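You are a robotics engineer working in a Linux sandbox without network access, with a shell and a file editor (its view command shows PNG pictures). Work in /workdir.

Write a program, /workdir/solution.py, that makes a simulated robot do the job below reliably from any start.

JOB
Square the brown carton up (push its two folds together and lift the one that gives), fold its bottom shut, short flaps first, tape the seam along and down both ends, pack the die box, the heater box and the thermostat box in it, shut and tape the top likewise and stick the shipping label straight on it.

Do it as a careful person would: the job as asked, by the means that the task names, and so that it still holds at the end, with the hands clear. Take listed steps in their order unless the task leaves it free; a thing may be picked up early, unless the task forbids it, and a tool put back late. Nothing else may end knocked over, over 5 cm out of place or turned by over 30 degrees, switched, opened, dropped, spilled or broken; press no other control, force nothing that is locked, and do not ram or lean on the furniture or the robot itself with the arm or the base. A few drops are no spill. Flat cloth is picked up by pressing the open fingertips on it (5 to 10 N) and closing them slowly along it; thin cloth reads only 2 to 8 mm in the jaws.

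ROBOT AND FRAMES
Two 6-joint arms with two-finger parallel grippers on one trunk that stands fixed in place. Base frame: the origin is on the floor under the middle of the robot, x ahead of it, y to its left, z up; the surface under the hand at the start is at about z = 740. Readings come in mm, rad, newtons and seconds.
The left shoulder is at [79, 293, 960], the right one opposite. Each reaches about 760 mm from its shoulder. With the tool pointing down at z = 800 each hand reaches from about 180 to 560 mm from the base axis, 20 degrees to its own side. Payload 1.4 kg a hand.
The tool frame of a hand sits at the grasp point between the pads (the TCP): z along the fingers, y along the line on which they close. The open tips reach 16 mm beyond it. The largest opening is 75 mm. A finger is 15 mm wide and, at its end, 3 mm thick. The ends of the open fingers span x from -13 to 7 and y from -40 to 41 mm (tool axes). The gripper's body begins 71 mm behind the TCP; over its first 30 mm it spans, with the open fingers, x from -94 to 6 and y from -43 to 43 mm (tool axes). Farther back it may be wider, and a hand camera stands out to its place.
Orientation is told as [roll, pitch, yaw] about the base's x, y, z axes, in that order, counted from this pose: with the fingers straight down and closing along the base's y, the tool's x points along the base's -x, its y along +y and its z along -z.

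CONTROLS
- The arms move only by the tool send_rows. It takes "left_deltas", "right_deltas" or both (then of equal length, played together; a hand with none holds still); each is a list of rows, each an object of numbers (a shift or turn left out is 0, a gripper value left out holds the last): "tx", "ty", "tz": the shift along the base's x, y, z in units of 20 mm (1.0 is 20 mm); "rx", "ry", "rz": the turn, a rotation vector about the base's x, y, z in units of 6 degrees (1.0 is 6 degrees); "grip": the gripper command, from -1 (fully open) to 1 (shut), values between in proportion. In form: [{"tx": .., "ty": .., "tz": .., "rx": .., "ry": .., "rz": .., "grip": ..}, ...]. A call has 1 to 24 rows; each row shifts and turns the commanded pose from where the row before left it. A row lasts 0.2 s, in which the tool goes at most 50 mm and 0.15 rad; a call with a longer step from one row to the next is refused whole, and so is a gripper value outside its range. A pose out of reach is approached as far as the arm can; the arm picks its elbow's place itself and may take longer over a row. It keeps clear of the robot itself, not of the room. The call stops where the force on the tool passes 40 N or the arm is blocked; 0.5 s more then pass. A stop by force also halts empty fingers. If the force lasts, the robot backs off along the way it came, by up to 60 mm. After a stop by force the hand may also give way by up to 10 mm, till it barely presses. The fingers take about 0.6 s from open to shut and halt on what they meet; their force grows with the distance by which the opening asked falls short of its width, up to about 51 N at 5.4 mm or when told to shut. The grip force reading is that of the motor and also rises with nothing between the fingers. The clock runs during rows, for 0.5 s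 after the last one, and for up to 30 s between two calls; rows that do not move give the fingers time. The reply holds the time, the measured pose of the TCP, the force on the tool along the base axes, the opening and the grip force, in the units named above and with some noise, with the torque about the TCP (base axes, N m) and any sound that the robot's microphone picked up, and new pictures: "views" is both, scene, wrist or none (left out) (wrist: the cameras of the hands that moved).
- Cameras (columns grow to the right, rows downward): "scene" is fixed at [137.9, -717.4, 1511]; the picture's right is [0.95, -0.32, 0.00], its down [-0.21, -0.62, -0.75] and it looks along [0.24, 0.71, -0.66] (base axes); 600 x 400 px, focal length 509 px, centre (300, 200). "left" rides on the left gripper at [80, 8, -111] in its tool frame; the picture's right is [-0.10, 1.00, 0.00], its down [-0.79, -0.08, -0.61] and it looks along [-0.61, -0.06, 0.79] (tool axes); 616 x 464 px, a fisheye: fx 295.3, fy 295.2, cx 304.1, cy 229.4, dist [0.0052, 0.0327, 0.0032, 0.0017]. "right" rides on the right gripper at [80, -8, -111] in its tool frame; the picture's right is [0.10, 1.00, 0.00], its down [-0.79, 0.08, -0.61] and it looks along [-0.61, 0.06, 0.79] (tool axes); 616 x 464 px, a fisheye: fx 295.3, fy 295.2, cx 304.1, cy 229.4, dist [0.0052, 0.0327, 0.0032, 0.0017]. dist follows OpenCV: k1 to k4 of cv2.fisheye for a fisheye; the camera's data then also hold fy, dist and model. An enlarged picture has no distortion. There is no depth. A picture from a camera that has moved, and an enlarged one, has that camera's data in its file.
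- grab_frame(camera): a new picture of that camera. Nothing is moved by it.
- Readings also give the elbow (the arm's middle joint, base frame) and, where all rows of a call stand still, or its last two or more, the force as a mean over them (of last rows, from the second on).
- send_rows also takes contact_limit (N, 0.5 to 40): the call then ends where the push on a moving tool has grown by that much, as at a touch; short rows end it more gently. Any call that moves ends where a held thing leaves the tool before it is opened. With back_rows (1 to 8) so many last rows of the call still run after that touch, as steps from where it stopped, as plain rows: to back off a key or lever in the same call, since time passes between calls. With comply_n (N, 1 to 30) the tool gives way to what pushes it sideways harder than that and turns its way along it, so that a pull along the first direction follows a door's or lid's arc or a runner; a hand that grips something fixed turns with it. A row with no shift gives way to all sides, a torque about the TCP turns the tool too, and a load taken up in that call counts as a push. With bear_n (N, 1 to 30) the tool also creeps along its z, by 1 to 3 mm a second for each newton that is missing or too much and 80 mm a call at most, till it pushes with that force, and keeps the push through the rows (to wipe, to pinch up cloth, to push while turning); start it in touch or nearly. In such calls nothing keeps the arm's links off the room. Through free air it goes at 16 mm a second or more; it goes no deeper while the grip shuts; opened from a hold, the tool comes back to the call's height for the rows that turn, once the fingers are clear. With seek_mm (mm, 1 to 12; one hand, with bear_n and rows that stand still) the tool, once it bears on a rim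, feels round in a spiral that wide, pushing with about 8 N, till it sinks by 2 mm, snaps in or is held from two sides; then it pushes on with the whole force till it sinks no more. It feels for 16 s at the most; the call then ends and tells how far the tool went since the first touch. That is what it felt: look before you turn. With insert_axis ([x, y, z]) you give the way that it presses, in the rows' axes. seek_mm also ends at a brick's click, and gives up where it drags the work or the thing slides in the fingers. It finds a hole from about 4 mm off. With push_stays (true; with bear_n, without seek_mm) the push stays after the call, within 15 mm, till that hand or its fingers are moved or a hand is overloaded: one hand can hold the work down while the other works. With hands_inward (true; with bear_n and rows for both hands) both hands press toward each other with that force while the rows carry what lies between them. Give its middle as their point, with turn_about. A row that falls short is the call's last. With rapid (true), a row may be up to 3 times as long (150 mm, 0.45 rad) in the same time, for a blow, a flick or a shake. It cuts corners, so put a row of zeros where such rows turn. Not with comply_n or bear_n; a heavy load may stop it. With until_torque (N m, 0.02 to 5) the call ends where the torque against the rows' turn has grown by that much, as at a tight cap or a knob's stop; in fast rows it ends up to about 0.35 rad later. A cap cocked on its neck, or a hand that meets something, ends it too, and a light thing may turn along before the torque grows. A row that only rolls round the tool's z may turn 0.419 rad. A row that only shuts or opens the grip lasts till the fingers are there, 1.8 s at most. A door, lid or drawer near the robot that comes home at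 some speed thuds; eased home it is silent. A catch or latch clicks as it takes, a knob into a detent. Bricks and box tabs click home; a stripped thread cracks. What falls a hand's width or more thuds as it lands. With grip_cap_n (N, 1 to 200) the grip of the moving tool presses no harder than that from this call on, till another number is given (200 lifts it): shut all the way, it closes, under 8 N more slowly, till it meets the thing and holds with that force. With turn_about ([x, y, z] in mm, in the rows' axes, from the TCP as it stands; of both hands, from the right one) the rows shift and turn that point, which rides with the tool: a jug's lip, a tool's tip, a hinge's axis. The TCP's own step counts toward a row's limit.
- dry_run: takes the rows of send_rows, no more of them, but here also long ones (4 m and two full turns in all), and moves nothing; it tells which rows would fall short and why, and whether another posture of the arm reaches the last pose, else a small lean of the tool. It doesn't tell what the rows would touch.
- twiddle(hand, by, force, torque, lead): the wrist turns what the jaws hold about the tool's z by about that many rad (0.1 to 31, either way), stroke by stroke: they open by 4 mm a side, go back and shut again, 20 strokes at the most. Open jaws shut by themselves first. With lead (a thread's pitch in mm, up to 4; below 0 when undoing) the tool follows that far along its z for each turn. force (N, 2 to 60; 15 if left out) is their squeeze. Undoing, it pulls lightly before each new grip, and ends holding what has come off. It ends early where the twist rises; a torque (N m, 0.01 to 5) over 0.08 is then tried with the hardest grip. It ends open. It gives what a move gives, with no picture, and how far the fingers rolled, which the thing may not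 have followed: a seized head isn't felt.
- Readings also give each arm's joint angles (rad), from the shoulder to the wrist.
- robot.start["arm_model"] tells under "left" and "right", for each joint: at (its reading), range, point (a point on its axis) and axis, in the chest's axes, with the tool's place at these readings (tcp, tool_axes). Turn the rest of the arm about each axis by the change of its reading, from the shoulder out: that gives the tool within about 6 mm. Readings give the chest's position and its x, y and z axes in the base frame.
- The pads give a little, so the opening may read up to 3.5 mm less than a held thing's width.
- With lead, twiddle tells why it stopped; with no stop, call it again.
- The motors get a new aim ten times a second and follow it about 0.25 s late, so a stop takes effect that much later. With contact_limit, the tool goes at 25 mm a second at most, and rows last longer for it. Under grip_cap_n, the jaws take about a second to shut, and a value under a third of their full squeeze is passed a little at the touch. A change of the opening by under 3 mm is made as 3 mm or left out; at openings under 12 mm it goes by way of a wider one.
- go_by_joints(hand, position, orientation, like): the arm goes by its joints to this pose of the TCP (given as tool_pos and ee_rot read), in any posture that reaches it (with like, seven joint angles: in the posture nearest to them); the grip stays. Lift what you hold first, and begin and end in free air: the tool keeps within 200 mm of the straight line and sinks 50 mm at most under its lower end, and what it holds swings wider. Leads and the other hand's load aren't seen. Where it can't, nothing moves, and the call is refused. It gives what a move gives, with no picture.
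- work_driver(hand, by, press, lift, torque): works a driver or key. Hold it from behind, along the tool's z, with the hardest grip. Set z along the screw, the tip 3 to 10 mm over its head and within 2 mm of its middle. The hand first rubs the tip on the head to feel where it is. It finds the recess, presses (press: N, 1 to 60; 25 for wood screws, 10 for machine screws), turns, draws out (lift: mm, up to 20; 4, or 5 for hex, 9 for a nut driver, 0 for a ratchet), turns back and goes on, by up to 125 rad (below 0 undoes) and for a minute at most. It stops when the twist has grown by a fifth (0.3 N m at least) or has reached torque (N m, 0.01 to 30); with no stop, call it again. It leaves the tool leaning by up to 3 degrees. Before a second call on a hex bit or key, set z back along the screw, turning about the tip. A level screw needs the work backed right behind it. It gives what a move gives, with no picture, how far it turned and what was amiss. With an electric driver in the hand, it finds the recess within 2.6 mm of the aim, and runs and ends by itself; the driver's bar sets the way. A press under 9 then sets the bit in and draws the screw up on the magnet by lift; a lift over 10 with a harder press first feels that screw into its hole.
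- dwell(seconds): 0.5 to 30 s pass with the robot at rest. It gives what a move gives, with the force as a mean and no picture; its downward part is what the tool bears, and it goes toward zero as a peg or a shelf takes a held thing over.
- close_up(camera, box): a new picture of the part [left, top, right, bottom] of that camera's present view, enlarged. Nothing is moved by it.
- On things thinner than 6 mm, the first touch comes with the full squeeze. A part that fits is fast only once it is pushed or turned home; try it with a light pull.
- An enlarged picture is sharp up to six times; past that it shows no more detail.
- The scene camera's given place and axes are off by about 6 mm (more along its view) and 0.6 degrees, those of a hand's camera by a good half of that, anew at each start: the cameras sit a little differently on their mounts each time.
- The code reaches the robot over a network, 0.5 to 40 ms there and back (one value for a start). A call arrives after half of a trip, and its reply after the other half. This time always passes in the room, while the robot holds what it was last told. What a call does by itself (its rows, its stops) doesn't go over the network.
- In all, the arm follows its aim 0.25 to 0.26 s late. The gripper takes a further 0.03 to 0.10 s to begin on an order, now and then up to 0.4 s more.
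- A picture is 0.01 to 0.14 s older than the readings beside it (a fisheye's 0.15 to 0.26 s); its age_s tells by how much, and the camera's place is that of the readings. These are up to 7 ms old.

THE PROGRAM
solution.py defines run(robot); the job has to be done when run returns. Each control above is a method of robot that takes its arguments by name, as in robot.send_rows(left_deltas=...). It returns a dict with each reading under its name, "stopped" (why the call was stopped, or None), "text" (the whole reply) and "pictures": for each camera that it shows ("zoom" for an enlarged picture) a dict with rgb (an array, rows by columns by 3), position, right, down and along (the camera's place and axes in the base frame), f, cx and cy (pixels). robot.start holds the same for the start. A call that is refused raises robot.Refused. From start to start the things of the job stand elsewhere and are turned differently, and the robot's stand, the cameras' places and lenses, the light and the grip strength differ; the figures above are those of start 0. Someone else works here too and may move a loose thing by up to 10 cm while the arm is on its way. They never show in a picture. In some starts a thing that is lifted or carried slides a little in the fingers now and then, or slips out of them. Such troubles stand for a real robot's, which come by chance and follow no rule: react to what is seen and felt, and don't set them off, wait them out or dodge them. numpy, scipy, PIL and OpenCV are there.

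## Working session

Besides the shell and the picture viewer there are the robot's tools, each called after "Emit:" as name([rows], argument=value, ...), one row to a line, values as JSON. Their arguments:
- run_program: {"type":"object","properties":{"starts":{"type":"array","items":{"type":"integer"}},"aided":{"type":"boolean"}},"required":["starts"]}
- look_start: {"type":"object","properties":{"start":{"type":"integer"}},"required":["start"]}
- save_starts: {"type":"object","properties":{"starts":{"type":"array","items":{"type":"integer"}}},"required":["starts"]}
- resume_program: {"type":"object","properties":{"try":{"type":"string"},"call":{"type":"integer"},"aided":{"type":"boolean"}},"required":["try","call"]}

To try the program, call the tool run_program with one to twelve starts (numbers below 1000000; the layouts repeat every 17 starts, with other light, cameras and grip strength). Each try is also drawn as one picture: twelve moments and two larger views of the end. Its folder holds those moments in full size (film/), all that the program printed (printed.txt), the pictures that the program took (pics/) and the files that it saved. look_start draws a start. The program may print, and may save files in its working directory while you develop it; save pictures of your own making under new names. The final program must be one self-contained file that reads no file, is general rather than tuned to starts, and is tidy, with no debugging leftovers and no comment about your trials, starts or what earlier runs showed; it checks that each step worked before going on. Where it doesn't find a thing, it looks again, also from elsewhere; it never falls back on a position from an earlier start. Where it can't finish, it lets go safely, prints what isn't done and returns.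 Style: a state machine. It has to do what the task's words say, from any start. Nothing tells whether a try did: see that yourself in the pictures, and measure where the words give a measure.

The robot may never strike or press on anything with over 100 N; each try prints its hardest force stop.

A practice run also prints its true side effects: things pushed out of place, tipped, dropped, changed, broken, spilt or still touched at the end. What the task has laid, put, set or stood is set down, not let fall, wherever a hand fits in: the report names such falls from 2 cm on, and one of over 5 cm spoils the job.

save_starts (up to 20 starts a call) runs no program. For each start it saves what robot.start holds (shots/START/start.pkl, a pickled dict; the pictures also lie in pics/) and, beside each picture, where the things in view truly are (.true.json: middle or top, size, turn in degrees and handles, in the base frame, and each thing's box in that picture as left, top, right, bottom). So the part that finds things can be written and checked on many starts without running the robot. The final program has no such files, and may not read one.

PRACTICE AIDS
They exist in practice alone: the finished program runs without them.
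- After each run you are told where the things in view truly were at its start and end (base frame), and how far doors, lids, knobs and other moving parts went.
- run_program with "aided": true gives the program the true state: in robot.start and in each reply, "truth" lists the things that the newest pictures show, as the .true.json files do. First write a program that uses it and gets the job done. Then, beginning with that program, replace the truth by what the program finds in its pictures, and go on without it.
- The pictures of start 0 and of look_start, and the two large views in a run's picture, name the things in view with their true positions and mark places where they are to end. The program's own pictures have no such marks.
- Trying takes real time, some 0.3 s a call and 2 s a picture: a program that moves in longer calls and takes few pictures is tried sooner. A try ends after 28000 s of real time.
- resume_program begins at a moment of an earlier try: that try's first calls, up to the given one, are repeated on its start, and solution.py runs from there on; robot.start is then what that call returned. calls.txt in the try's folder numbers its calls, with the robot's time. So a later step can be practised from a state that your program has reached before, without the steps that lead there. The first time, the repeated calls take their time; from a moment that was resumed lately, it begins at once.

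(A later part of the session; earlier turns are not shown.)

```bash
cd /workdir && cat src/g_skill.py src/h_job.py
```

```text
# ---------------------------------------------------------------- the hands' skills

class Grip:
    """How a thing is held: the TCP and the tool's axes in the thing's own axes, the width between the jaws, and its drawbacks."""

    def __init__(self, at, R, width, opening, squeeze, cost=0.0):
        self.at, self.R, self.width, self.opening, self.squeeze, self.cost = at, R, width, opening, squeeze, cost

    def goal(self, x, up=0.0, back=0.0, **how):
        R = rz(x[2]) @ self.R
        return Goal(on_table(x) + rz(x[2]) @ self.at + up*EZ - back*R[:, 2], R, point=TCP, **how)


class Hands:
    """What the hands can do."""
    SIDES = {LEFT: 0, RIGHT: 180}
    CLAMP_RANGE = -138, -42

    def __init__(self, rig):
        self.rig, self.space = rig, Space(rig)
        self.sight = Sight(rig, self.space)
        self.things, self.carton = self.sight.things, self.sight.things['carton']
        self.held = {}

    def lean(self, h, spots, slants):
        """Axes in which shut fingers best reach these spots (a place and the heading of the push), as for a push along x."""
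        options = grid(slants, range(-10, 55, 10), (0, -25, 25), (1, -1))
        R = np.array([frame(V(tand(slant), side*tand(pitch), -1), y=-side*EX) @ rz(twist) for slant, pitch, twist, side in options])
        rate = np.min([self.space.rate(h, at, rz(a) @ R, gap=0, without=['carton'], tips=False) for at, a in spots], 0)
        best = np.argmax(np.minimum(rate, 25) - np.abs(options[:, :3] - V(slants[0], 10, 0)) @ V(0.15, 0.05, 0.08))
        if rate[best] < 0:
            raise Trouble(f'no room for the {h} hand')
        return R[best]

    def press(self, h, normal, force, point=TIP):
        """Presses on a face that is about where the hand is meant to be; returns how much farther on it is."""
        start = self.rig.wanted(h, point)[0]
        for _ in range(4):
            self.rig.move(**{h: Goal(push=force*normal, point=point)}, hold=1)
            at = self.rig.wanted(h, point)[0]
            beyond = (self.rig.where(h, point) - at) @ normal
            self.rig.move(**{h: Goal(at + beyond*normal, push=force*normal, point=point)}, speed=60)
            if abs(beyond) < 3:
                break
        return (self.rig.where(h, point) - start) @ normal

    def clamp(self, path, half, hover):
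        """Takes the carton between the shut fingers of both hands and carries it along a path of middles and headings."""
        rig, flat = self.rig, self.carton.flat
        (first, a), (last, b) = path[0], path[-1]
        stops = path + [(first + hover*EZ, a), (last + hover*EZ, b)]
        R = {h: self.lean(h, [(middle - (half + 8)*toward(c + side), c + side) for middle, c in stops], (10, 18) if flat else (32, 40, 48))
             for h, side in self.SIDES.items()}
        offset = dict.fromkeys(HANDS, np.zeros(3))

        def goals(middle, c, out, force=None):
            return {h: Goal(middle + offset[h] - (half + out)*toward(c + side), rz(c + side) @ R[h], 0,
                            None if force is None else force*toward(c + side)) for h, side in self.SIDES.items()}

        def go(*steps, **how):
            rig.move(**{h: [goals(*step)[h] for step in steps] for h in HANDS}, **how)

        def check(c):
            expect(abs((rig.where(RIGHT) - rig.where(LEFT)) @ toward(c) - 2*half) < 12, "the carton isn't between the fingers")
        wide = 10 if flat else 18
        self.space.approach(**goals(first + hover*EZ, a, wide + 6))
        self.sight.recheck('carton', *HANDS)
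        go((first + 25*flat*EZ, a, wide), settle=3)
        if flat:
            go((first - 6*EZ, a, wide, 0), speed=60)
            offset = {h: (rig.where(h) - first)*EZ for h in HANDS}
        go((first, a, wide, 0), (first, a, -5, 0), speed=40)
        go((first, a, 0, 3), (first, a, 0, 6), speed=40)
        check(a)
        for k in range(1, len(path), 3):
            go(*[(middle, c, 0, 6) for middle, c in path[k:k + 3]], speed=70, turn=30)
            check(path[k:k + 3][-1][1])
            for h in HANDS:
                rig.steer(h, [toward(path[k:k + 3][-1][1])])
        go((last, b, 0, 6), (last, b, 0, 0), (last + 3*EZ, b, wide, 0), speed=60)
        go((last + hover*EZ, b, wide + 6))

    def quarter_turns(self, yaw, turn):
        """Splits a turn of the carton into clampings: for each the side that is taken (0 to 3) and the share of the turn done."""
        steps, done = [], 0.0
        while not steps or abs(turn - done) > 2:
            headings = wrap(yaw + done + 90*np.arange(4) + 90) - 90
            gains = np.clip(headings + turn - done, *self.CLAMP_RANGE) - headings
            usable = (headings >= self.CLAMP_RANGE[0] - 3) & (headings <= self.CLAMP_RANGE[1] + 3)
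            side = int(np.argmin(np.abs(turn - done - gains) + 1000*~usable + 3*(np.arange(4) % 2)))
            done += gains[side]
            steps.append((side, min(1.0, done/turn) if abs(turn) > 2 else 1.0))
        return steps[:-1] + [(steps[-1][0], 1.0)]

    def sweep(self, states, sides):
        """Points that the carton covers in these states, with room for the fingers on these sides."""
        a, b = self.carton.reach()
        sheet = grid(np.linspace(-a, a, int(a/15)), np.linspace(-b, b, int(b/15)), [15] if self.carton.flat else [25, 75])
        fingers = grid((-1, 1), (-15, 0, 15), (45,)) if self.carton.flat else np.zeros((0, 3))
        return np.vstack([on_table(x) + np.vstack([sheet, fingers*V((a, b)[side % 2] + 35, 1, 1) @ rz(90*side).T]) @ rz(x[2]).T
                          for x, side in zip(states, sides)])

    def way_for_carton(self, target, loose=()):
        """The clearest way to a place and heading: its states, the side that is clamped at each, and the least room on it."""
        start = self.carton.x[:3]
        steps = self.quarter_turns(start[2], target[2] - start[2])
        shares = np.concatenate([np.linspace(a, b, 6) for a, (_, b) in zip([0] + [share for _, share in steps], steps)])
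        sides = np.repeat([side for side, _ in steps], 6)
        ways = []
        for bulge in grid((0, -25, 25, -50), (0, -25, 25, -50, 50), (0,)):
            states = start + shares[:, None]*(target - start) + np.sin(math.pi*shares)[:, None]*bulge
            room = np.array([self.space.distance(self.sweep([x], [side]), ['carton', *loose]).min() for x, side in zip(states, sides)])
            ways.append((np.minimum(room, 20).mean() + min(room[1:].min(), 15) - 0.04*norm(bulge), states, room[1:].min()))
            if ways[-1][0] >= 35:
                break
        _, states, room = max(ways, key=lambda way: way[0])
        return states, sides, room

    def shift_carton(self, target, slack=V(15, 15, 5)):
        """Slides the carton to a place and heading."""
        carton = self.carton
        for _ in range(7):
            self.sight.locate('carton')
            if (np.abs(carton.x[:3] - target) < slack).all():
                return
            states, sides, _ = self.way_for_carton(target)
            height = TABLE if carton.flat else carton.middle()[2] + 18
            path = [(V(x, y, height), wrap(yaw + 90*sides[0])) for x, y, yaw in states[:6]]
            lifted = [(middle + (10 if carton.flat else 4)*EZ, a) for middle, a in path]
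            self.clamp([path[0], *lifted, path[-1]], carton.reach()[sides[0] % 2] + 2, 70 if carton.flat else 100)
            carton.x[:3] = states[5]
        raise Trouble("the carton doesn't go where it should")

    def hang_carton(self, at, below, beyond, place):
        """Lifts the carton by a point on its ends, so that it swings a quarter turn, and sets it down at a place.

        Before the turn its far lower edge lies below and beyond that point."""
        a = wrap(self.carton.x[2] + 90, 180) - 90
        top, end = on_table(place) + (math.hypot(below, beyond) + 10)*EZ, on_table(place) + (beyond - 2)*EZ
        path = [(at + s*(top - at), a) for s in np.linspace(0, 1, 4)] + [(top + s*(end - top), a) for s in (0.05, 0.6, 1)]
        self.clamp(path, 106, 100)

    def rate_grips(self, h, name, grips, x):
        """How well a thing in this state can be taken with each grip."""
        at, R = (np.array([getattr(grip, part) for grip in grips]) for part in ('at', 'R'))
        at, R, gaps = on_table(x) + at @ rz(x[2]).T, rz(x[2]) @ R, np.array([grip.opening for grip in grips])
        rate = np.zeros(len(grips))
        for gap in set(gaps):
            k = gaps == gap
            rate[k] = np.min([self.space.rate(h, at[k] - back*R[k, :, 2], R[k], TCP, gap=gap, without=[name]) for back in (0, 35, 70)], 0)
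        return rate

    def take(self, h, name, grip):
        """Grips a thing and lifts it."""
        rig, arm, thing = self.rig, self.rig.arm[h], self.things[name]
        self.space.approach(**{h: grip.goal(thing.x, back=70, gap=grip.opening)})
        self.sight.recheck(name, h)
        rig.move(**{h: grip.goal(thing.x, back=30)}, settle=2)
        rig.move(**{h: grip.goal(thing.x, push=TOUCH)}, speed=80)
        rig.move(**{h: Goal(gap=0, push=TOUCH)}, hold=7, cap=grip.squeeze)
        if abs(rig.gap(h) + 1 - grip.width) > 5:
            rig.move(**{h: Goal(gap=grip.opening, push=TOUCH)}, hold=3, cap=200)
            raise Trouble(f"the {name} isn't in the fingers")
        off = grip.R.T @ (thing.axes.T @ (rig.where(h, TCP) - thing.place) - grip.at)
        grip = Grip(grip.at + grip.R @ (off*V(1, 0, 1)), grip.R, grip.width, grip.opening, grip.squeeze)
        balls = thing.balls()
        arm.held = np.column_stack([(balls[:, :3] - grip.at) @ grip.R, balls[:, 3]])
        arm.load = thing.weight, arm.held[:, :3].mean(0)
        self.held[h] = name, grip
        del self.space.things[name]
        rig.move(**{h: grip.goal(thing.x, up=25)}, speed=100)

    def let_go(self, h, gap):
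        name, _ = self.held.pop(h)
        arm = self.rig.arm[h]
        arm.held, arm.load = np.zeros((0, 4)), None
        self.rig.move(**{h: Goal(gap=gap, push=TOUCH)}, hold=3, cap=200)
        return name

    def put(self, h, x):
        """Sets what a hand holds down on the table."""
        name, grip = self.held[h]
        self.space.approach(**{h: grip.goal(x, up=25)})
        self.rig.move(**{h: grip.goal(x, up=12)}, settle=3)
        self.rig.move(**{h: grip.goal(x, up=-2, push=TOUCH)}, speed=40)
        self.things[name].x, self.space.things[name] = x, self.things[name]
        self.let_go(h, grip.opening)
        self.rig.move(**{h: grip.goal(x, back=70)})

    def back_off(self):
        """Takes both hands off whatever they touch; what they have lost is noted as lying about."""
        for h, (name, grip) in list(self.held.items()):
            if self.rig.gap(h) < grip.width - 8:
                self.space.things[self.let_go(h, grip.opening)] = self.things[name]
        for h in HANDS:
            self.rig.rest(h)
            at, R = self.rig.wanted(h)
            ways = [at + far*unit(way) for far in (70, 35) for way in (EZ - R[:, 2], -R[:, 2], EZ)]
            q, margin = self.rig.arm[h].solve(np.array(ways) - R @ TIP, np.array([R]*len(ways)))
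            worth = np.minimum(np.minimum(margin, self.space.room({h: q})), 25) - np.arange(len(ways))
            if self.space.room({h: self.rig.arm[h].q}) < 25:
                self.rig.move(**{h: Goal(ways[np.argmax(worth)])}, speed=100)


# ---------------------------------------------------------------- the job

def tilted(degrees):
    """Tool axes with x along x and the fingers down, but pointing along x by so much."""
    return frame(V(sind(degrees), 0, -cosd(degrees)), x=EX)


def box_grips(box):
    length, width, height = 2*box.parts[0].half
    grips = []
    for turn in (0, 180) + (90, 270)*int(length < 70):
        across = length if turn % 180 else width
        for tilt, roll, shift, extra in grid((15, 0, -18, -35, -50), (0, -10, 10, -20, 20), (0, -25, 25)[:1 + 2*(length > 70)], (24, 14)):
            grips.append(Grip(rz(turn) @ V(shift, 0, height - 4), rz(turn) @ rot(EX, roll) @ tilted(tilt), across, min(75, across + extra),
                              14, 0.5*abs(roll) + 0.05*abs(tilt) + 0.1*abs(shift) + 0.5*(24 - min(extra, 75 - across))))
    return grips


def packing_grips(box):
    length, width, height = 2*box.parts[0].half
    return [Grip(rz(turn) @ V(14*(length > 70), 0, height - 4), rz(turn) @ tilted(23), width, width + extra, 14, 0.5*(24 - extra))
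            for turn in (0, 180) for extra in (23, 14)]


HANDLE = V(-62, -19, 25)
TURNING_GRIPS = [Grip(HANDLE, rot(EY, -pitch) @ DOWN, 20, 52, 200, 0.1*pitch) for pitch in (5, 20, 35)]
TAPING_GRIP = Grip(HANDLE, tilted(33), 20, 52, 200)
ROLLER = V(141, -50, 29)


class Job(Hands):
    """The state machine. Each state looks, acts, checks what came of it and names the next state."""

    TRIES = 4

    def __init__(self, rig):
        super().__init__(rig)
        self.failures = collections.Counter()

    def step(self, state):
        return getattr(self, state)()

    def run(self, state='survey'):
        while state != 'done':
            try:
                state = self.step(state)
            except Trouble as why:
                print(f"{state.replace('_', ' ')}: {why}")
                self.failures[state] += 1
                self.back_off()
                if self.failures[state] >= self.TRIES:
                    return

    def survey(self):
        self.sight.survey()
        self.measure_table()
        return 'ready_gun'

    def measure_table(self):
        """The table reaches at least as far as what stands on it; the room's wall may be right beside that."""
        feet = np.vstack([self.things[name].corners() for name in (*BOXES, 'label feeder')] + [self.carton.place - 70*EX])
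        self.feet, self.left_end = feet, max(340, feet[:, 1].max())
        self.space.room_parts.append(Block((500, self.left_end + 290, 1000), (2000, 400, 2000)))
        self.gun_home = self.things['tape gun'].x.copy()

    def front(self, y):
        """From where on there is table for certain."""
        return np.minimum(330, (self.feet[:, 0] + 0.12*np.abs(self.feet[:, 1] - np.asarray(y)[..., None])).min(-1))

    def best_grip(self, h, name, grips, *states):
        rate = np.min([self.rate_grips(h, name, grips, x) for x in states], 0)
        worth = np.minimum(rate, 15) - [grip.cost for grip in grips] - 100*(rate < 3)
        return grips[np.argmax(worth)], worth.max()

    def gun_stand(self):
        """Where the gun lies so that the hand can take it from the front, out of the carton's way."""
        gun, roll, options = self.things['tape gun'], GUN[1].centre*FLAT, []
        start = on_table(self.gun_home) + rz(self.gun_home[2]) @ roll
        for dx, dy, yaw in grid((0, -30, 30, -60), (0, -35, -70), (45, 58, 70, 82)):
            x = V(*(start + V(dx, dy, 0) - rz(yaw) @ roll)[:2], yaw)
            balls = gun.balls()
            room = (self.space.distance(on_table(x) + balls[:, :3] @ rz(yaw).T, ['tape gun']) - balls[:, 3]).min()
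            reach = min(self.rate_grips(RIGHT, 'tape gun', [TAPING_GRIP], x)[0],
                        self.best_grip(RIGHT, 'tape gun', TURNING_GRIPS, gun.x, x)[1] + 8)
            cost = 0.03*abs(dx) - 0.03*dy + 0.1*max(0, start[1] + dy + 470) + 0.2*max(0, self.front(x[1]) + 40 - start[0] - dx)
            options.append((min(room, 25) + min(reach, 18) - cost, x))
        return max(options, key=lambda option: option[0])[1]

    def move_gun(self, x):
        gun = self.things['tape gun']
        self.take(RIGHT, 'tape gun', self.best_grip(RIGHT, 'tape gun', TURNING_GRIPS, gun.x, x)[0])
        grip = self.held[RIGHT][1]
        self.rig.move(right=[grip.goal(gun.x + s*(x - gun.x), up=25) for s in (0.5, 1)], speed=100, turn=30)
        self.put(RIGHT, x)

    def ready_gun(self):
        self.sight.locate('tape gun')
        self.stand = self.gun_stand()
        self.move_gun(self.stand)
        return 'make_room'

    def squaring_room(self, x):
        """Points that the carton and the fingers pass while it is squared up."""
        wall = [(-170 - d, v, d + 5) for d in range(0, 101, 20) for v in np.linspace(-121, 121, 9)]
        fingers = [(u, v, z) for u, z in ((-200, 15), (-235, 50), (-265, 80), (205, 15), (235, 55)) for v in (-20, 0, 25, 50)]
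        return np.vstack([on_table(x) + np.array(wall + fingers) @ rz(x[2]).T, self.sweep([x], [0])])

    def working_room(self, place):
        """Points that the standing carton passes as it is turned."""
        return on_table(place) + np.array([r*toward(a) + z*EZ for r in (50, 100, 135) for a in range(0, 360, 12) for z in (20, 75)])

    def choose_places(self):
        """Where the carton is squared up, and where it then stands."""
        fixed, yaw = ['carton', *BOXES], self.carton.x[2]
        front = float(self.front(-120))

        def worth(points):
            near = np.minimum(self.space.distance(points, ['carton']), 15)
            return 2*min(self.space.distance(points, fixed).min(), 20) + 0.3*np.mean(np.sort(near)[:10]).clip(-20)
        self.bench = max(grid((370, 385, 400, 415), range(-170, -99, 15)),
                         key=lambda p: worth(self.working_room(p)) - 0.1*abs(p[1] + 125) - 0.15*abs(p[0] - max(385, front + 90)))
        self.flat_place = max(grid(range(340, 441, 20), range(-230, -39, 15), yaw + wrap(V(-90, -98, -82) - yaw)),
                              key=lambda x: worth(self.squaring_room(x)) - 0.4*abs(wrap(x[2] + 90))
                              - 0.04*abs(x[1] + 130) - 0.1*abs(x[0] - 385) - 0.3*max(0, front + 60 - x[0]))
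        states, sides, _ = self.way_for_carton(self.flat_place, BOXES)
        self.keep_free = np.vstack([self.sweep(states, sides), self.squaring_room(self.flat_place), self.working_room(self.bench)])

    def spots_for(self, name):
        """Free places for a box, from which it can be packed; the handiest first."""
        box = self.things[name]
        xs = grid(range(220, 541, 20), np.arange(60, self.left_end, 20), range(0, 180, 15))
        R, part = turns(xs[:, 2]), box.parts[0]
        places = np.column_stack([xs[:, :2], np.full(len(xs), TABLE)])
        rim = places[:, None] + (part.centre + grid(np.linspace(-1, 1, 6), (-1, 0, 1), (0,))*part.half) @ np.swapaxes(R, 1, 2)
        room = self.space.distance(rim, [name]).min(1)
        keep = (room > 18) & (rim[..., 1].max(1) < self.left_end) & (rim[..., 0].min(1) > self.front(xs[:, 1]) - 10)
        xs, R, places, room = xs[keep], R[keep], places[keep], room[keep]
        aside = part.distance((self.keep_free - places[:, None]) @ R).min(1)
        reach = np.max([np.min([self.space.rate(LEFT, places + R @ (grip.at - back*grip.R[:, 2]), R @ grip.R, TCP, gap=grip.opening,
                                                without=[name]) for back in (0, 70)], 0) for grip in packing_grips(box)[::2]], 0)
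        worth = np.minimum(reach, 15) + 0.4*np.minimum(room, 50) + np.minimum(aside, 25) - 0.02*np.linalg.norm(places - box.place, axis=1)
        return [xs[k] for k in np.argsort(-worth) if reach[k] > 5 and aside[k] > 10]

    def move_box(self, name):
        """Sets a box down at a better place; tells whether there is one that the hand gets it to."""
        box = self.things[name]
        grips = box_grips(box)
        grips = [grip for grip, rate in zip(grips, self.rate_grips(LEFT, name, grips, box.x)) if rate > 3]
        for spot in self.spots_for(name)[:40*bool(grips)]:
            grip, worth, x = max(((*self.best_grip(LEFT, name, grips, box.x, x), x) for x in (spot, spot - V(0, 0, 180))),
                                 key=lambda option: option[1])
            if worth > -50:
                self.take(LEFT, name, grip)
                self.put(LEFT, x)
                return True
        return False

    def make_room(self):
        """Moves the boxes that lie where the carton has to go."""
        self.choose_places()
        room = {name: self.things[name].blocks()[0].distance(self.keep_free).min() for name in BOXES}
        for name in sorted(BOXES, key=room.get):
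            if room[name] < 8:
                self.sight.locate(name)
                if self.move_box(name):
                    return 'make_room'
        return 'square_up'

    def square_up(self):
        """Pushes the two folds together, lifts the right one, and bends the walls well past square so that they stay."""
        self.shift_carton(self.flat_place, V(12, 8, 5))
        rig, carton = self.rig, self.carton
        u, v, _ = carton.axes.T
        upright = rz(carton.x[2] + 90) @ DOWN

        def slanted(degrees):
            return rot(v, degrees) @ upright

        def tips(height, **how):
            return {LEFT: Goal(carton.place - 182*u + height*EZ, slanted(-28), 0, **how),
                    RIGHT: Goal(carton.place + 186*u + height*EZ, slanted(25), 0, **how)}
        self.space.approach(**tips(70))
        self.sight.recheck('carton', *HANDS)
        rig.move(**tips(22), settle=2)
        rig.move(**tips(-7, push=TOUCH), speed=60)
        level = rig.where(RIGHT)[2] + 0.32*rig.now['right_contact_force'][2] + (8, 6.5, 9.5, 5.5)[self.failures['square_up'] % 4]
        anchor, down = rig.where(LEFT), -7*EZ

        def fold(far):
            return anchor*FLAT + far*u + level*EZ
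        rig.move(left=Goal(anchor, push=down), right=Goal(fold(366)), speed=40, settle=0.8)
        rig.move(right=Goal(fold(328), push=TOUCH), speed=25)
        anchor, start = rig.where(LEFT), rig.where(RIGHT)
        expect(abs((start - anchor) @ u - 343) < 7, "the folds aren't between the fingers")
        rig.move(left=[Goal(push=force*u + down) for force in (3, 6, 9, 12)],
                 right=[Goal(start, push=-force*u) for force in (6, 8, 12, 16)], speed=50)
        hinge = start - 140*(cosd(2)*u + sind(2)*EZ)

        def arc(angle, radius=140):
            return hinge + radius*(cosd(angle)*u + sind(angle)*EZ)
        for steps in ((8, 16), (15, 16), (25, 12)), ((40, 4), (55, 2)), ((70, 2), (85, 2), (100, 2)):
            for angle, force in steps:
                line = unit(arc(angle) - anchor)
                rig.move(left=Goal(R=slanted(-max(28, angle - 60)), push=max(0, force - 4)*line + down),
                         right=Goal(arc(angle), slanted(25 + 0.3*min(angle, 40)), push=-force*line), speed=60)
            expect(norm(rig.where(RIGHT) - arc(angle)) < 14, "the carton doesn't open")
        corner = rig.where(RIGHT) + 3*EZ - 3*u

        def over(at, slant, beyond=20):
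            return Goal(at + rot(v, slant - 17) @ (2*u - beyond*EZ), slanted(slant) @ rot(EY, 0.6*slant - 12), push=TOUCH)
        carton.x[:4] = *(anchor + 103*u)[:2], carton.x[2], 90
        rig.move(right=[over(corner, 20, 8), over(corner, 0, 14), over(corner - 4*EZ, -25)], speed=40)
        hinge = corner - 144*EZ
        rig.move(left=[Goal(anchor + 12*(EZ - u), push=TOUCH), Goal(anchor + 110*EZ - 90*u), Goal(anchor + 170*EZ - 200*u, slanted(-28))], speed=100)
        rig.move(right=[over(arc(angle), -25) for angle in (105, 120, 135, 148)], speed=60)
        rig.call('dwell', seconds=20)
        rig.move(right=[over(arc(angle, 144), -25) for angle in (135, 120, 105, 90, 75)], speed=60)
        rig.move(right=Goal(hinge + 70*u + 185*EZ))
        carton.x[3], carton.doubt[3] = 85, 12
        return 'stand_up'

    def stand_up(self):
        """Stands the lying carton on its far end."""
        carton = self.carton
        self.sight.locate('carton')
        self.hang_carton(carton.middle() - 42*carton.axes[:, 1], 74, 94 if carton.lower else 163, self.bench)
        carton.lying, carton.x[:2] = False, self.bench
        self.sight.locate('carton')
        return 'done'
```

```bash
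cd /workdir && cat src/dev.py src/z_run.py tools/dry.py tools/fake.py tools/mont.py; ls tools; nproc
```

```text
np.set_printoptions(precision=1, suppress=True, linewidth=200)
import pickle, base64, time, zlib, io, traceback, collections
NAMES={'tape gun':'red tape gun','label feeder':'shipping label'}
RESUME=None; STOP='done'; LOG=[]
def log(*a):
    LOG.append(' '.join(str(x) for x in a)); open('log.txt','w').write('\n'.join(LOG)+'\n')
def caller(skip=()):
    return '<'.join(f'{f.name}:{f.lineno}' for f in traceback.extract_stack()[:-2][::-1] if f.name not in ('go','move','<lambda>','call','send','run','travel','approach','glances')+skip and 'solution' in f.filename)[:60]
class DevRig(Rig):
    def __init__(s, robot):
        s.T = {}; s.newest = {}; s.n = 0; s.pics=3
        s.note(robot.start); Rig.__init__(s, robot)
    def note(s, r):
        if r.get('truth') and r.get('pictures'):
            s.newest = {t['name'].replace('brown carton ', ''): t for t in r['truth']}; s.T.update(s.newest)
    def call(s, name, **kw):
        s.n += 1
        r = Rig.call(s, name, **kw); s.note(r)
        extra = [l for l in r['text'].split('\n') if l and not l.startswith(('left_','right_','clock','chest','left joints','right joints','truth','stops so far'))]
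        if extra and name=='send_rows': log(f'[{s.n}] TEXT', extra)
        if r.get('pictures'): log(f'[{s.n}] pic', kw.get('camera'), s.truth())
        return r
    def truth(s):
        o=[]
        for n,t in s.newest.items():
            if n=='brown carton': o.append(f"C{t['centre']}y{t['yaw']:.0f}t{t['tilt']}".replace('.0','').replace(' ',''))
            elif 'now' in t and (abs(t['now'])>2) and n not in ('back wall','right wall'): o.append(''.join(w[0] if w!='back' else 'k' for w in n.split()[:2])+f"={t['now']:.0f}")
        return ' '.join(sorted(o))
    def move(s, **kw):
        try: Rig.move(s, **kw)
        finally:
            o = f"[{s.n}] t{s.now['clock']:.0f} {caller()}"+(f' MARGIN{s.margin:.0f}' if s.margin<2 else '')
            for h in HANDS:
                if kw.get(h):
                    g=kw[h][-1] if isinstance(kw[h],list) else kw[h]
                    p, R = s.pose(h); pc, Rc = s.wanted(h,g.point)
                    o += f" | {h[0]} {s.where(h,g.point).round()} e{s.where(h,g.point)-pc} r{np.degrees(norm(log_rot(R@Rc.T))):.0f} F{V(*s.now[h+'_contact_force']).round()} g{s.gap(h):.0f}"
            log(o.replace('. ',' ').replace('.]',']').replace('  ',' ').replace('  ',' '))
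def true_state(T,name,thing):
    if name=='carton':
        if 'left wall' in T and 'right wall' in T:
            a,b=V(*T['left wall']['centre']),V(*T['right wall']['centre']); return V(*((a+b)/2)[:2],heading(b-a))
        if 'back wall' in T and 'brown carton' in T:
            a,b=V(*T['back wall']['centre']),V(*T['brown carton']['centre']); return V(*((a+b)/2)[:2],T['brown carton']['yaw'])
    elif NAMES.get(name,name) in T:
        k=T[NAMES.get(name,name)]; return V(*k['centre'][:2],k['yaw'])
class DevSight(Sight):
    def err(s,name):
        t=s.things[name]; y=true_state(s.rig.newest,name,t)
        return f'{name} x={t.x.round()} err='+('?' if y is None else f'{V(*(t.x[:2]-y[:2]),wrap(t.x[2]-y[2],t.period))}')
    def locate(s,name,*a,**k):
        d=Sight0.locate(s,name,*a,**k); log('   LOCATE',s.err(name),f'moved {d:.0f}'); return d
    def recheck(s,name,*a,**k):
        f=Sight0.recheck(s,name,*a,**k); log('   RECHECK',s.err(name),f'm{f.match:.2f} s{f.sight:.2f} n{f.matched:.0f}'); return f
Sight0=Sight; Sight=DevSight
class Pk(pickle.Pickler):
    def persistent_id(s,o):
        if isinstance(o,type) and globals().get(o.__name__) is o and o.__module__==Pk.__module__: return o.__name__
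        if o is ROBOT: return 'ROBOT'
        if o is Block.RING: return 'RING'
        if o is CORNERS: return 'CORNERS'
        if isinstance(o,np.ndarray) and o.size>20000: return 'NONE'
class Up(pickle.Unpickler):
    def persistent_load(s,n): return Block.RING if n=='RING' else None if n=='NONE' else globals()[n]
def patch(job): pass
def run(robot):
    global ROBOT; ROBOT=robot
    if RESUME:
        job,state=Up(io.BytesIO(zlib.decompress(base64.b64decode(RESUME)))).load()
        job.sight.wide.grey=np.zeros((400,600)); patch(job)
    else:
        job=Job(DevRig(robot)); state='survey'
    step=job.step; trail=[]
    def logged(state):
        del job.step
        f=io.BytesIO(); Pk(f).dump((job,state)); open(f'ck_{job.rig.n:04d}_{state}.pkl','wb').write(zlib.compress(f.getvalue())); job.step=logged
        log(f'=== {state} call {job.rig.n} t{job.rig.now["clock"]:.0f}')
        if state==STOP: return 'done'
        try: return step(state)
        except Trouble as why:
            log('TROUBLE',why,[f'{f.name}:{f.lineno}' for f in traceback.extract_tb(why.__traceback__)][2:]); raise
    job.step=logged
    try: job.run(state)
    finally: print(f'calls {job.rig.n} t {job.rig.now["clock"]:.0f}')
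def run(robot):
    Job(Rig(robot)).run()
exec(open('/workdir/tools/lay.py').read().split("if __name__")[0]); exec(open('/workdir/tools/fake.py').read())
import collections, traceback
from multiprocessing import Pool
cv2.setNumThreads(1)
class FakeSight:
    def __init__(s,rig,space): s.things=things_of_the_job(); s.space=space
    def locate(s,name,*a,**k): s.space.things[name]=s.things[name]; return 0
    def recheck(s,*a): pass
Sight=FakeSight
def expect(c,o): pass
class FRig(Rig):
    def move(s,**kw):
        Rig.move(s,**kw); J=s.job
        s.worst=min(s.worst,s.margin)
        if s.margin<4: J.note+=f' <{list(kw)[0][0]}{traceback.extract_stack()[-2].name}:{traceback.extract_stack()[-2].lineno} {s.margin:.0f}>'
        s.near=min(s.near,float(J.space.apart(s.arm[LEFT].q,s.arm[RIGHT].q)))
    def gap(s,h):
        g=Rig.gap(s,h); return s.want.get(h,0) if g<1 else g
    def joints(s,h): return s.arm[h].q if hasattr(s.arm[h],'q') else Rig.joints(s,h)
def make(s,seed=None):
    rig=FRig(Fake(s)); rig.want={}; J=Job(rig); rig.job=J; J.failures=collections.Counter(); L=layout(s)
    if 'tape gun' not in L:
        L['tape gun']=things_of_the_job()['tape gun']; c=L['carton'].corners(); L['tape gun'].x=V(L['carton'].x[0]+30,c[:,1].min()-100,15)
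    if 'leaflet' not in L: L['leaflet']=Thing(LEAFLET); L['leaflet'].x=V(max(690,L['carton'].corners()[:,0].max()+115),-170,-90)
    for n,t in L.items():
        if n in J.things: J.things[n].x=t.x; t=J.things[n]
        J.space.things[n]=t
    take=J.take
    def take2(h,name,grip):
        rig.want[h]=grip.width; J.note+=f' take {name[:4]}(c{grip.cost:.0f})'; take(h,name,grip)
    let=J.let_go
    def let2(h,gap): rig.want[h]=0; return let(h,gap)
    J.take=take2; J.let_go=let2; J.note=''
    J.measure_table(); return J
def dry(s,stop='done',state='ready_gun'):
    J=make(s); rig=J.rig; o=f'{s}:'; pics=[]
    while state!=stop:
        rig.worst=rig.near=99; t0=time.time(); J.note=''
        try: new=getattr(J,state)()
        except Trouble as e: o+=f' [{state} TROUBLE {e} @{traceback.extract_tb(e.__traceback__)[-2].name}]'; new=stop
        o+=f' {state[:9]}{J.note} m{rig.worst:.0f}'+(f' a{rig.near:.0f}' if rig.near<60 else '')+(f' {time.time()-t0:.0f}s' if time.time()-t0>8 else '')+';'
        if new=='square_up':
            c=Carton(); c.x[:3]=J.flat_place
            pics.append(plan_pic(J.space.things,f'{s} {J.flat_place} {J.bench}',[('blue',b) for b in c.blocks()[::3]]))
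        state=new
    return o+f' t={rig.now["clock"]:.0f}',pics
if __name__=='__main__':
    ss=[int(a) for a in sys.argv[1:]] or range(17); P=[]
    for o,p in Pool(4).imap(dry,ss): print(o); P+=p
    if P: mont(P,4,432)
import pickle, numpy as np
from scipy.spatial.transform import Rotation as Rot
class Fake:
    """Perfect tracking, no world."""
    class Refused(Exception): pass
    def __init__(s,n):
        s.start=pickle.load(open(f'/workdir/shots/{n}/start.pkl','rb')); s.now=dict(s.start); s.t=0; s.calls=0
    def send_rows(s,left_deltas=None,right_deltas=None,**kw):
        n=dict(s.now); s.calls+=1
        for h,rows in (('left',left_deltas),('right',right_deltas)):
            if not rows: continue
            assert len(rows)<=24
            p=np.array(n[h+'_tool_pos'],float); R=Rot.from_euler('xyz',n[h+'_ee_rot'])
            for r in rows:
                d=20*np.array([r.get(k,0) for k in ('tx','ty','tz')]); w=np.radians(6)*np.array([r.get(k,0) for k in ('rx','ry','rz')])
                assert np.linalg.norm(d)<=50 and np.linalg.norm(w)<=0.15
                p=p+d; R=Rot.from_rotvec(w)*R
                if 'grip' in r: n[h+'_finger_gap']=37.5*(1-r['grip'])
            n[h+'_tool_pos']=p; n[h+'_ee_rot']=R.as_euler('xyz'); k=len(rows)
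        n['clock']+=0.2*k+0.5; n['text']=''; n['stopped']=None; s.now=n; return n
    def dwell(s,seconds): s.now['clock']+=seconds; s.now['text']=''; return s.now
    def grab_frame(s,camera): return dict(s.now,text='',pictures=s.start['pictures'])
    def close_up(s,camera,box): return dict(s.now,text='',pictures={'zoom':s.start['pictures'][camera]})
#!/usr/bin/env python3
import sys
from PIL import Image, ImageDraw
# usage: mont.py out cols width files...
out=sys.argv[1]; cols=int(sys.argv[2]); w=int(sys.argv[3]); fs=sys.argv[4:]
ims=[Image.open(f).convert('RGB') for f in fs]
ims=[i.resize((w,int(i.height*w/i.width)),Image.LANCZOS) for i in ims]
h=max(i.height for i in ims)
rows=(len(ims)+cols-1)//cols
W=Image.new('RGB',(cols*w,rows*h))
for k,(i,f) in enumerate(zip(ims,fs)):
    d=ImageDraw.Draw(i); d.rectangle([0,0,150,12],fill=(0,0,0)); d.text((2,0),f.split('/')[-1][:-4],fill=(255,255,0))
    W.paste(i,((k%cols)*w,(k//cols)*h))
W.save(out)
aik.py
crop.py
dry.py
env.py
ev.py
fake.py
lay.py
mont.py
replay.py
replay2.py
2
```

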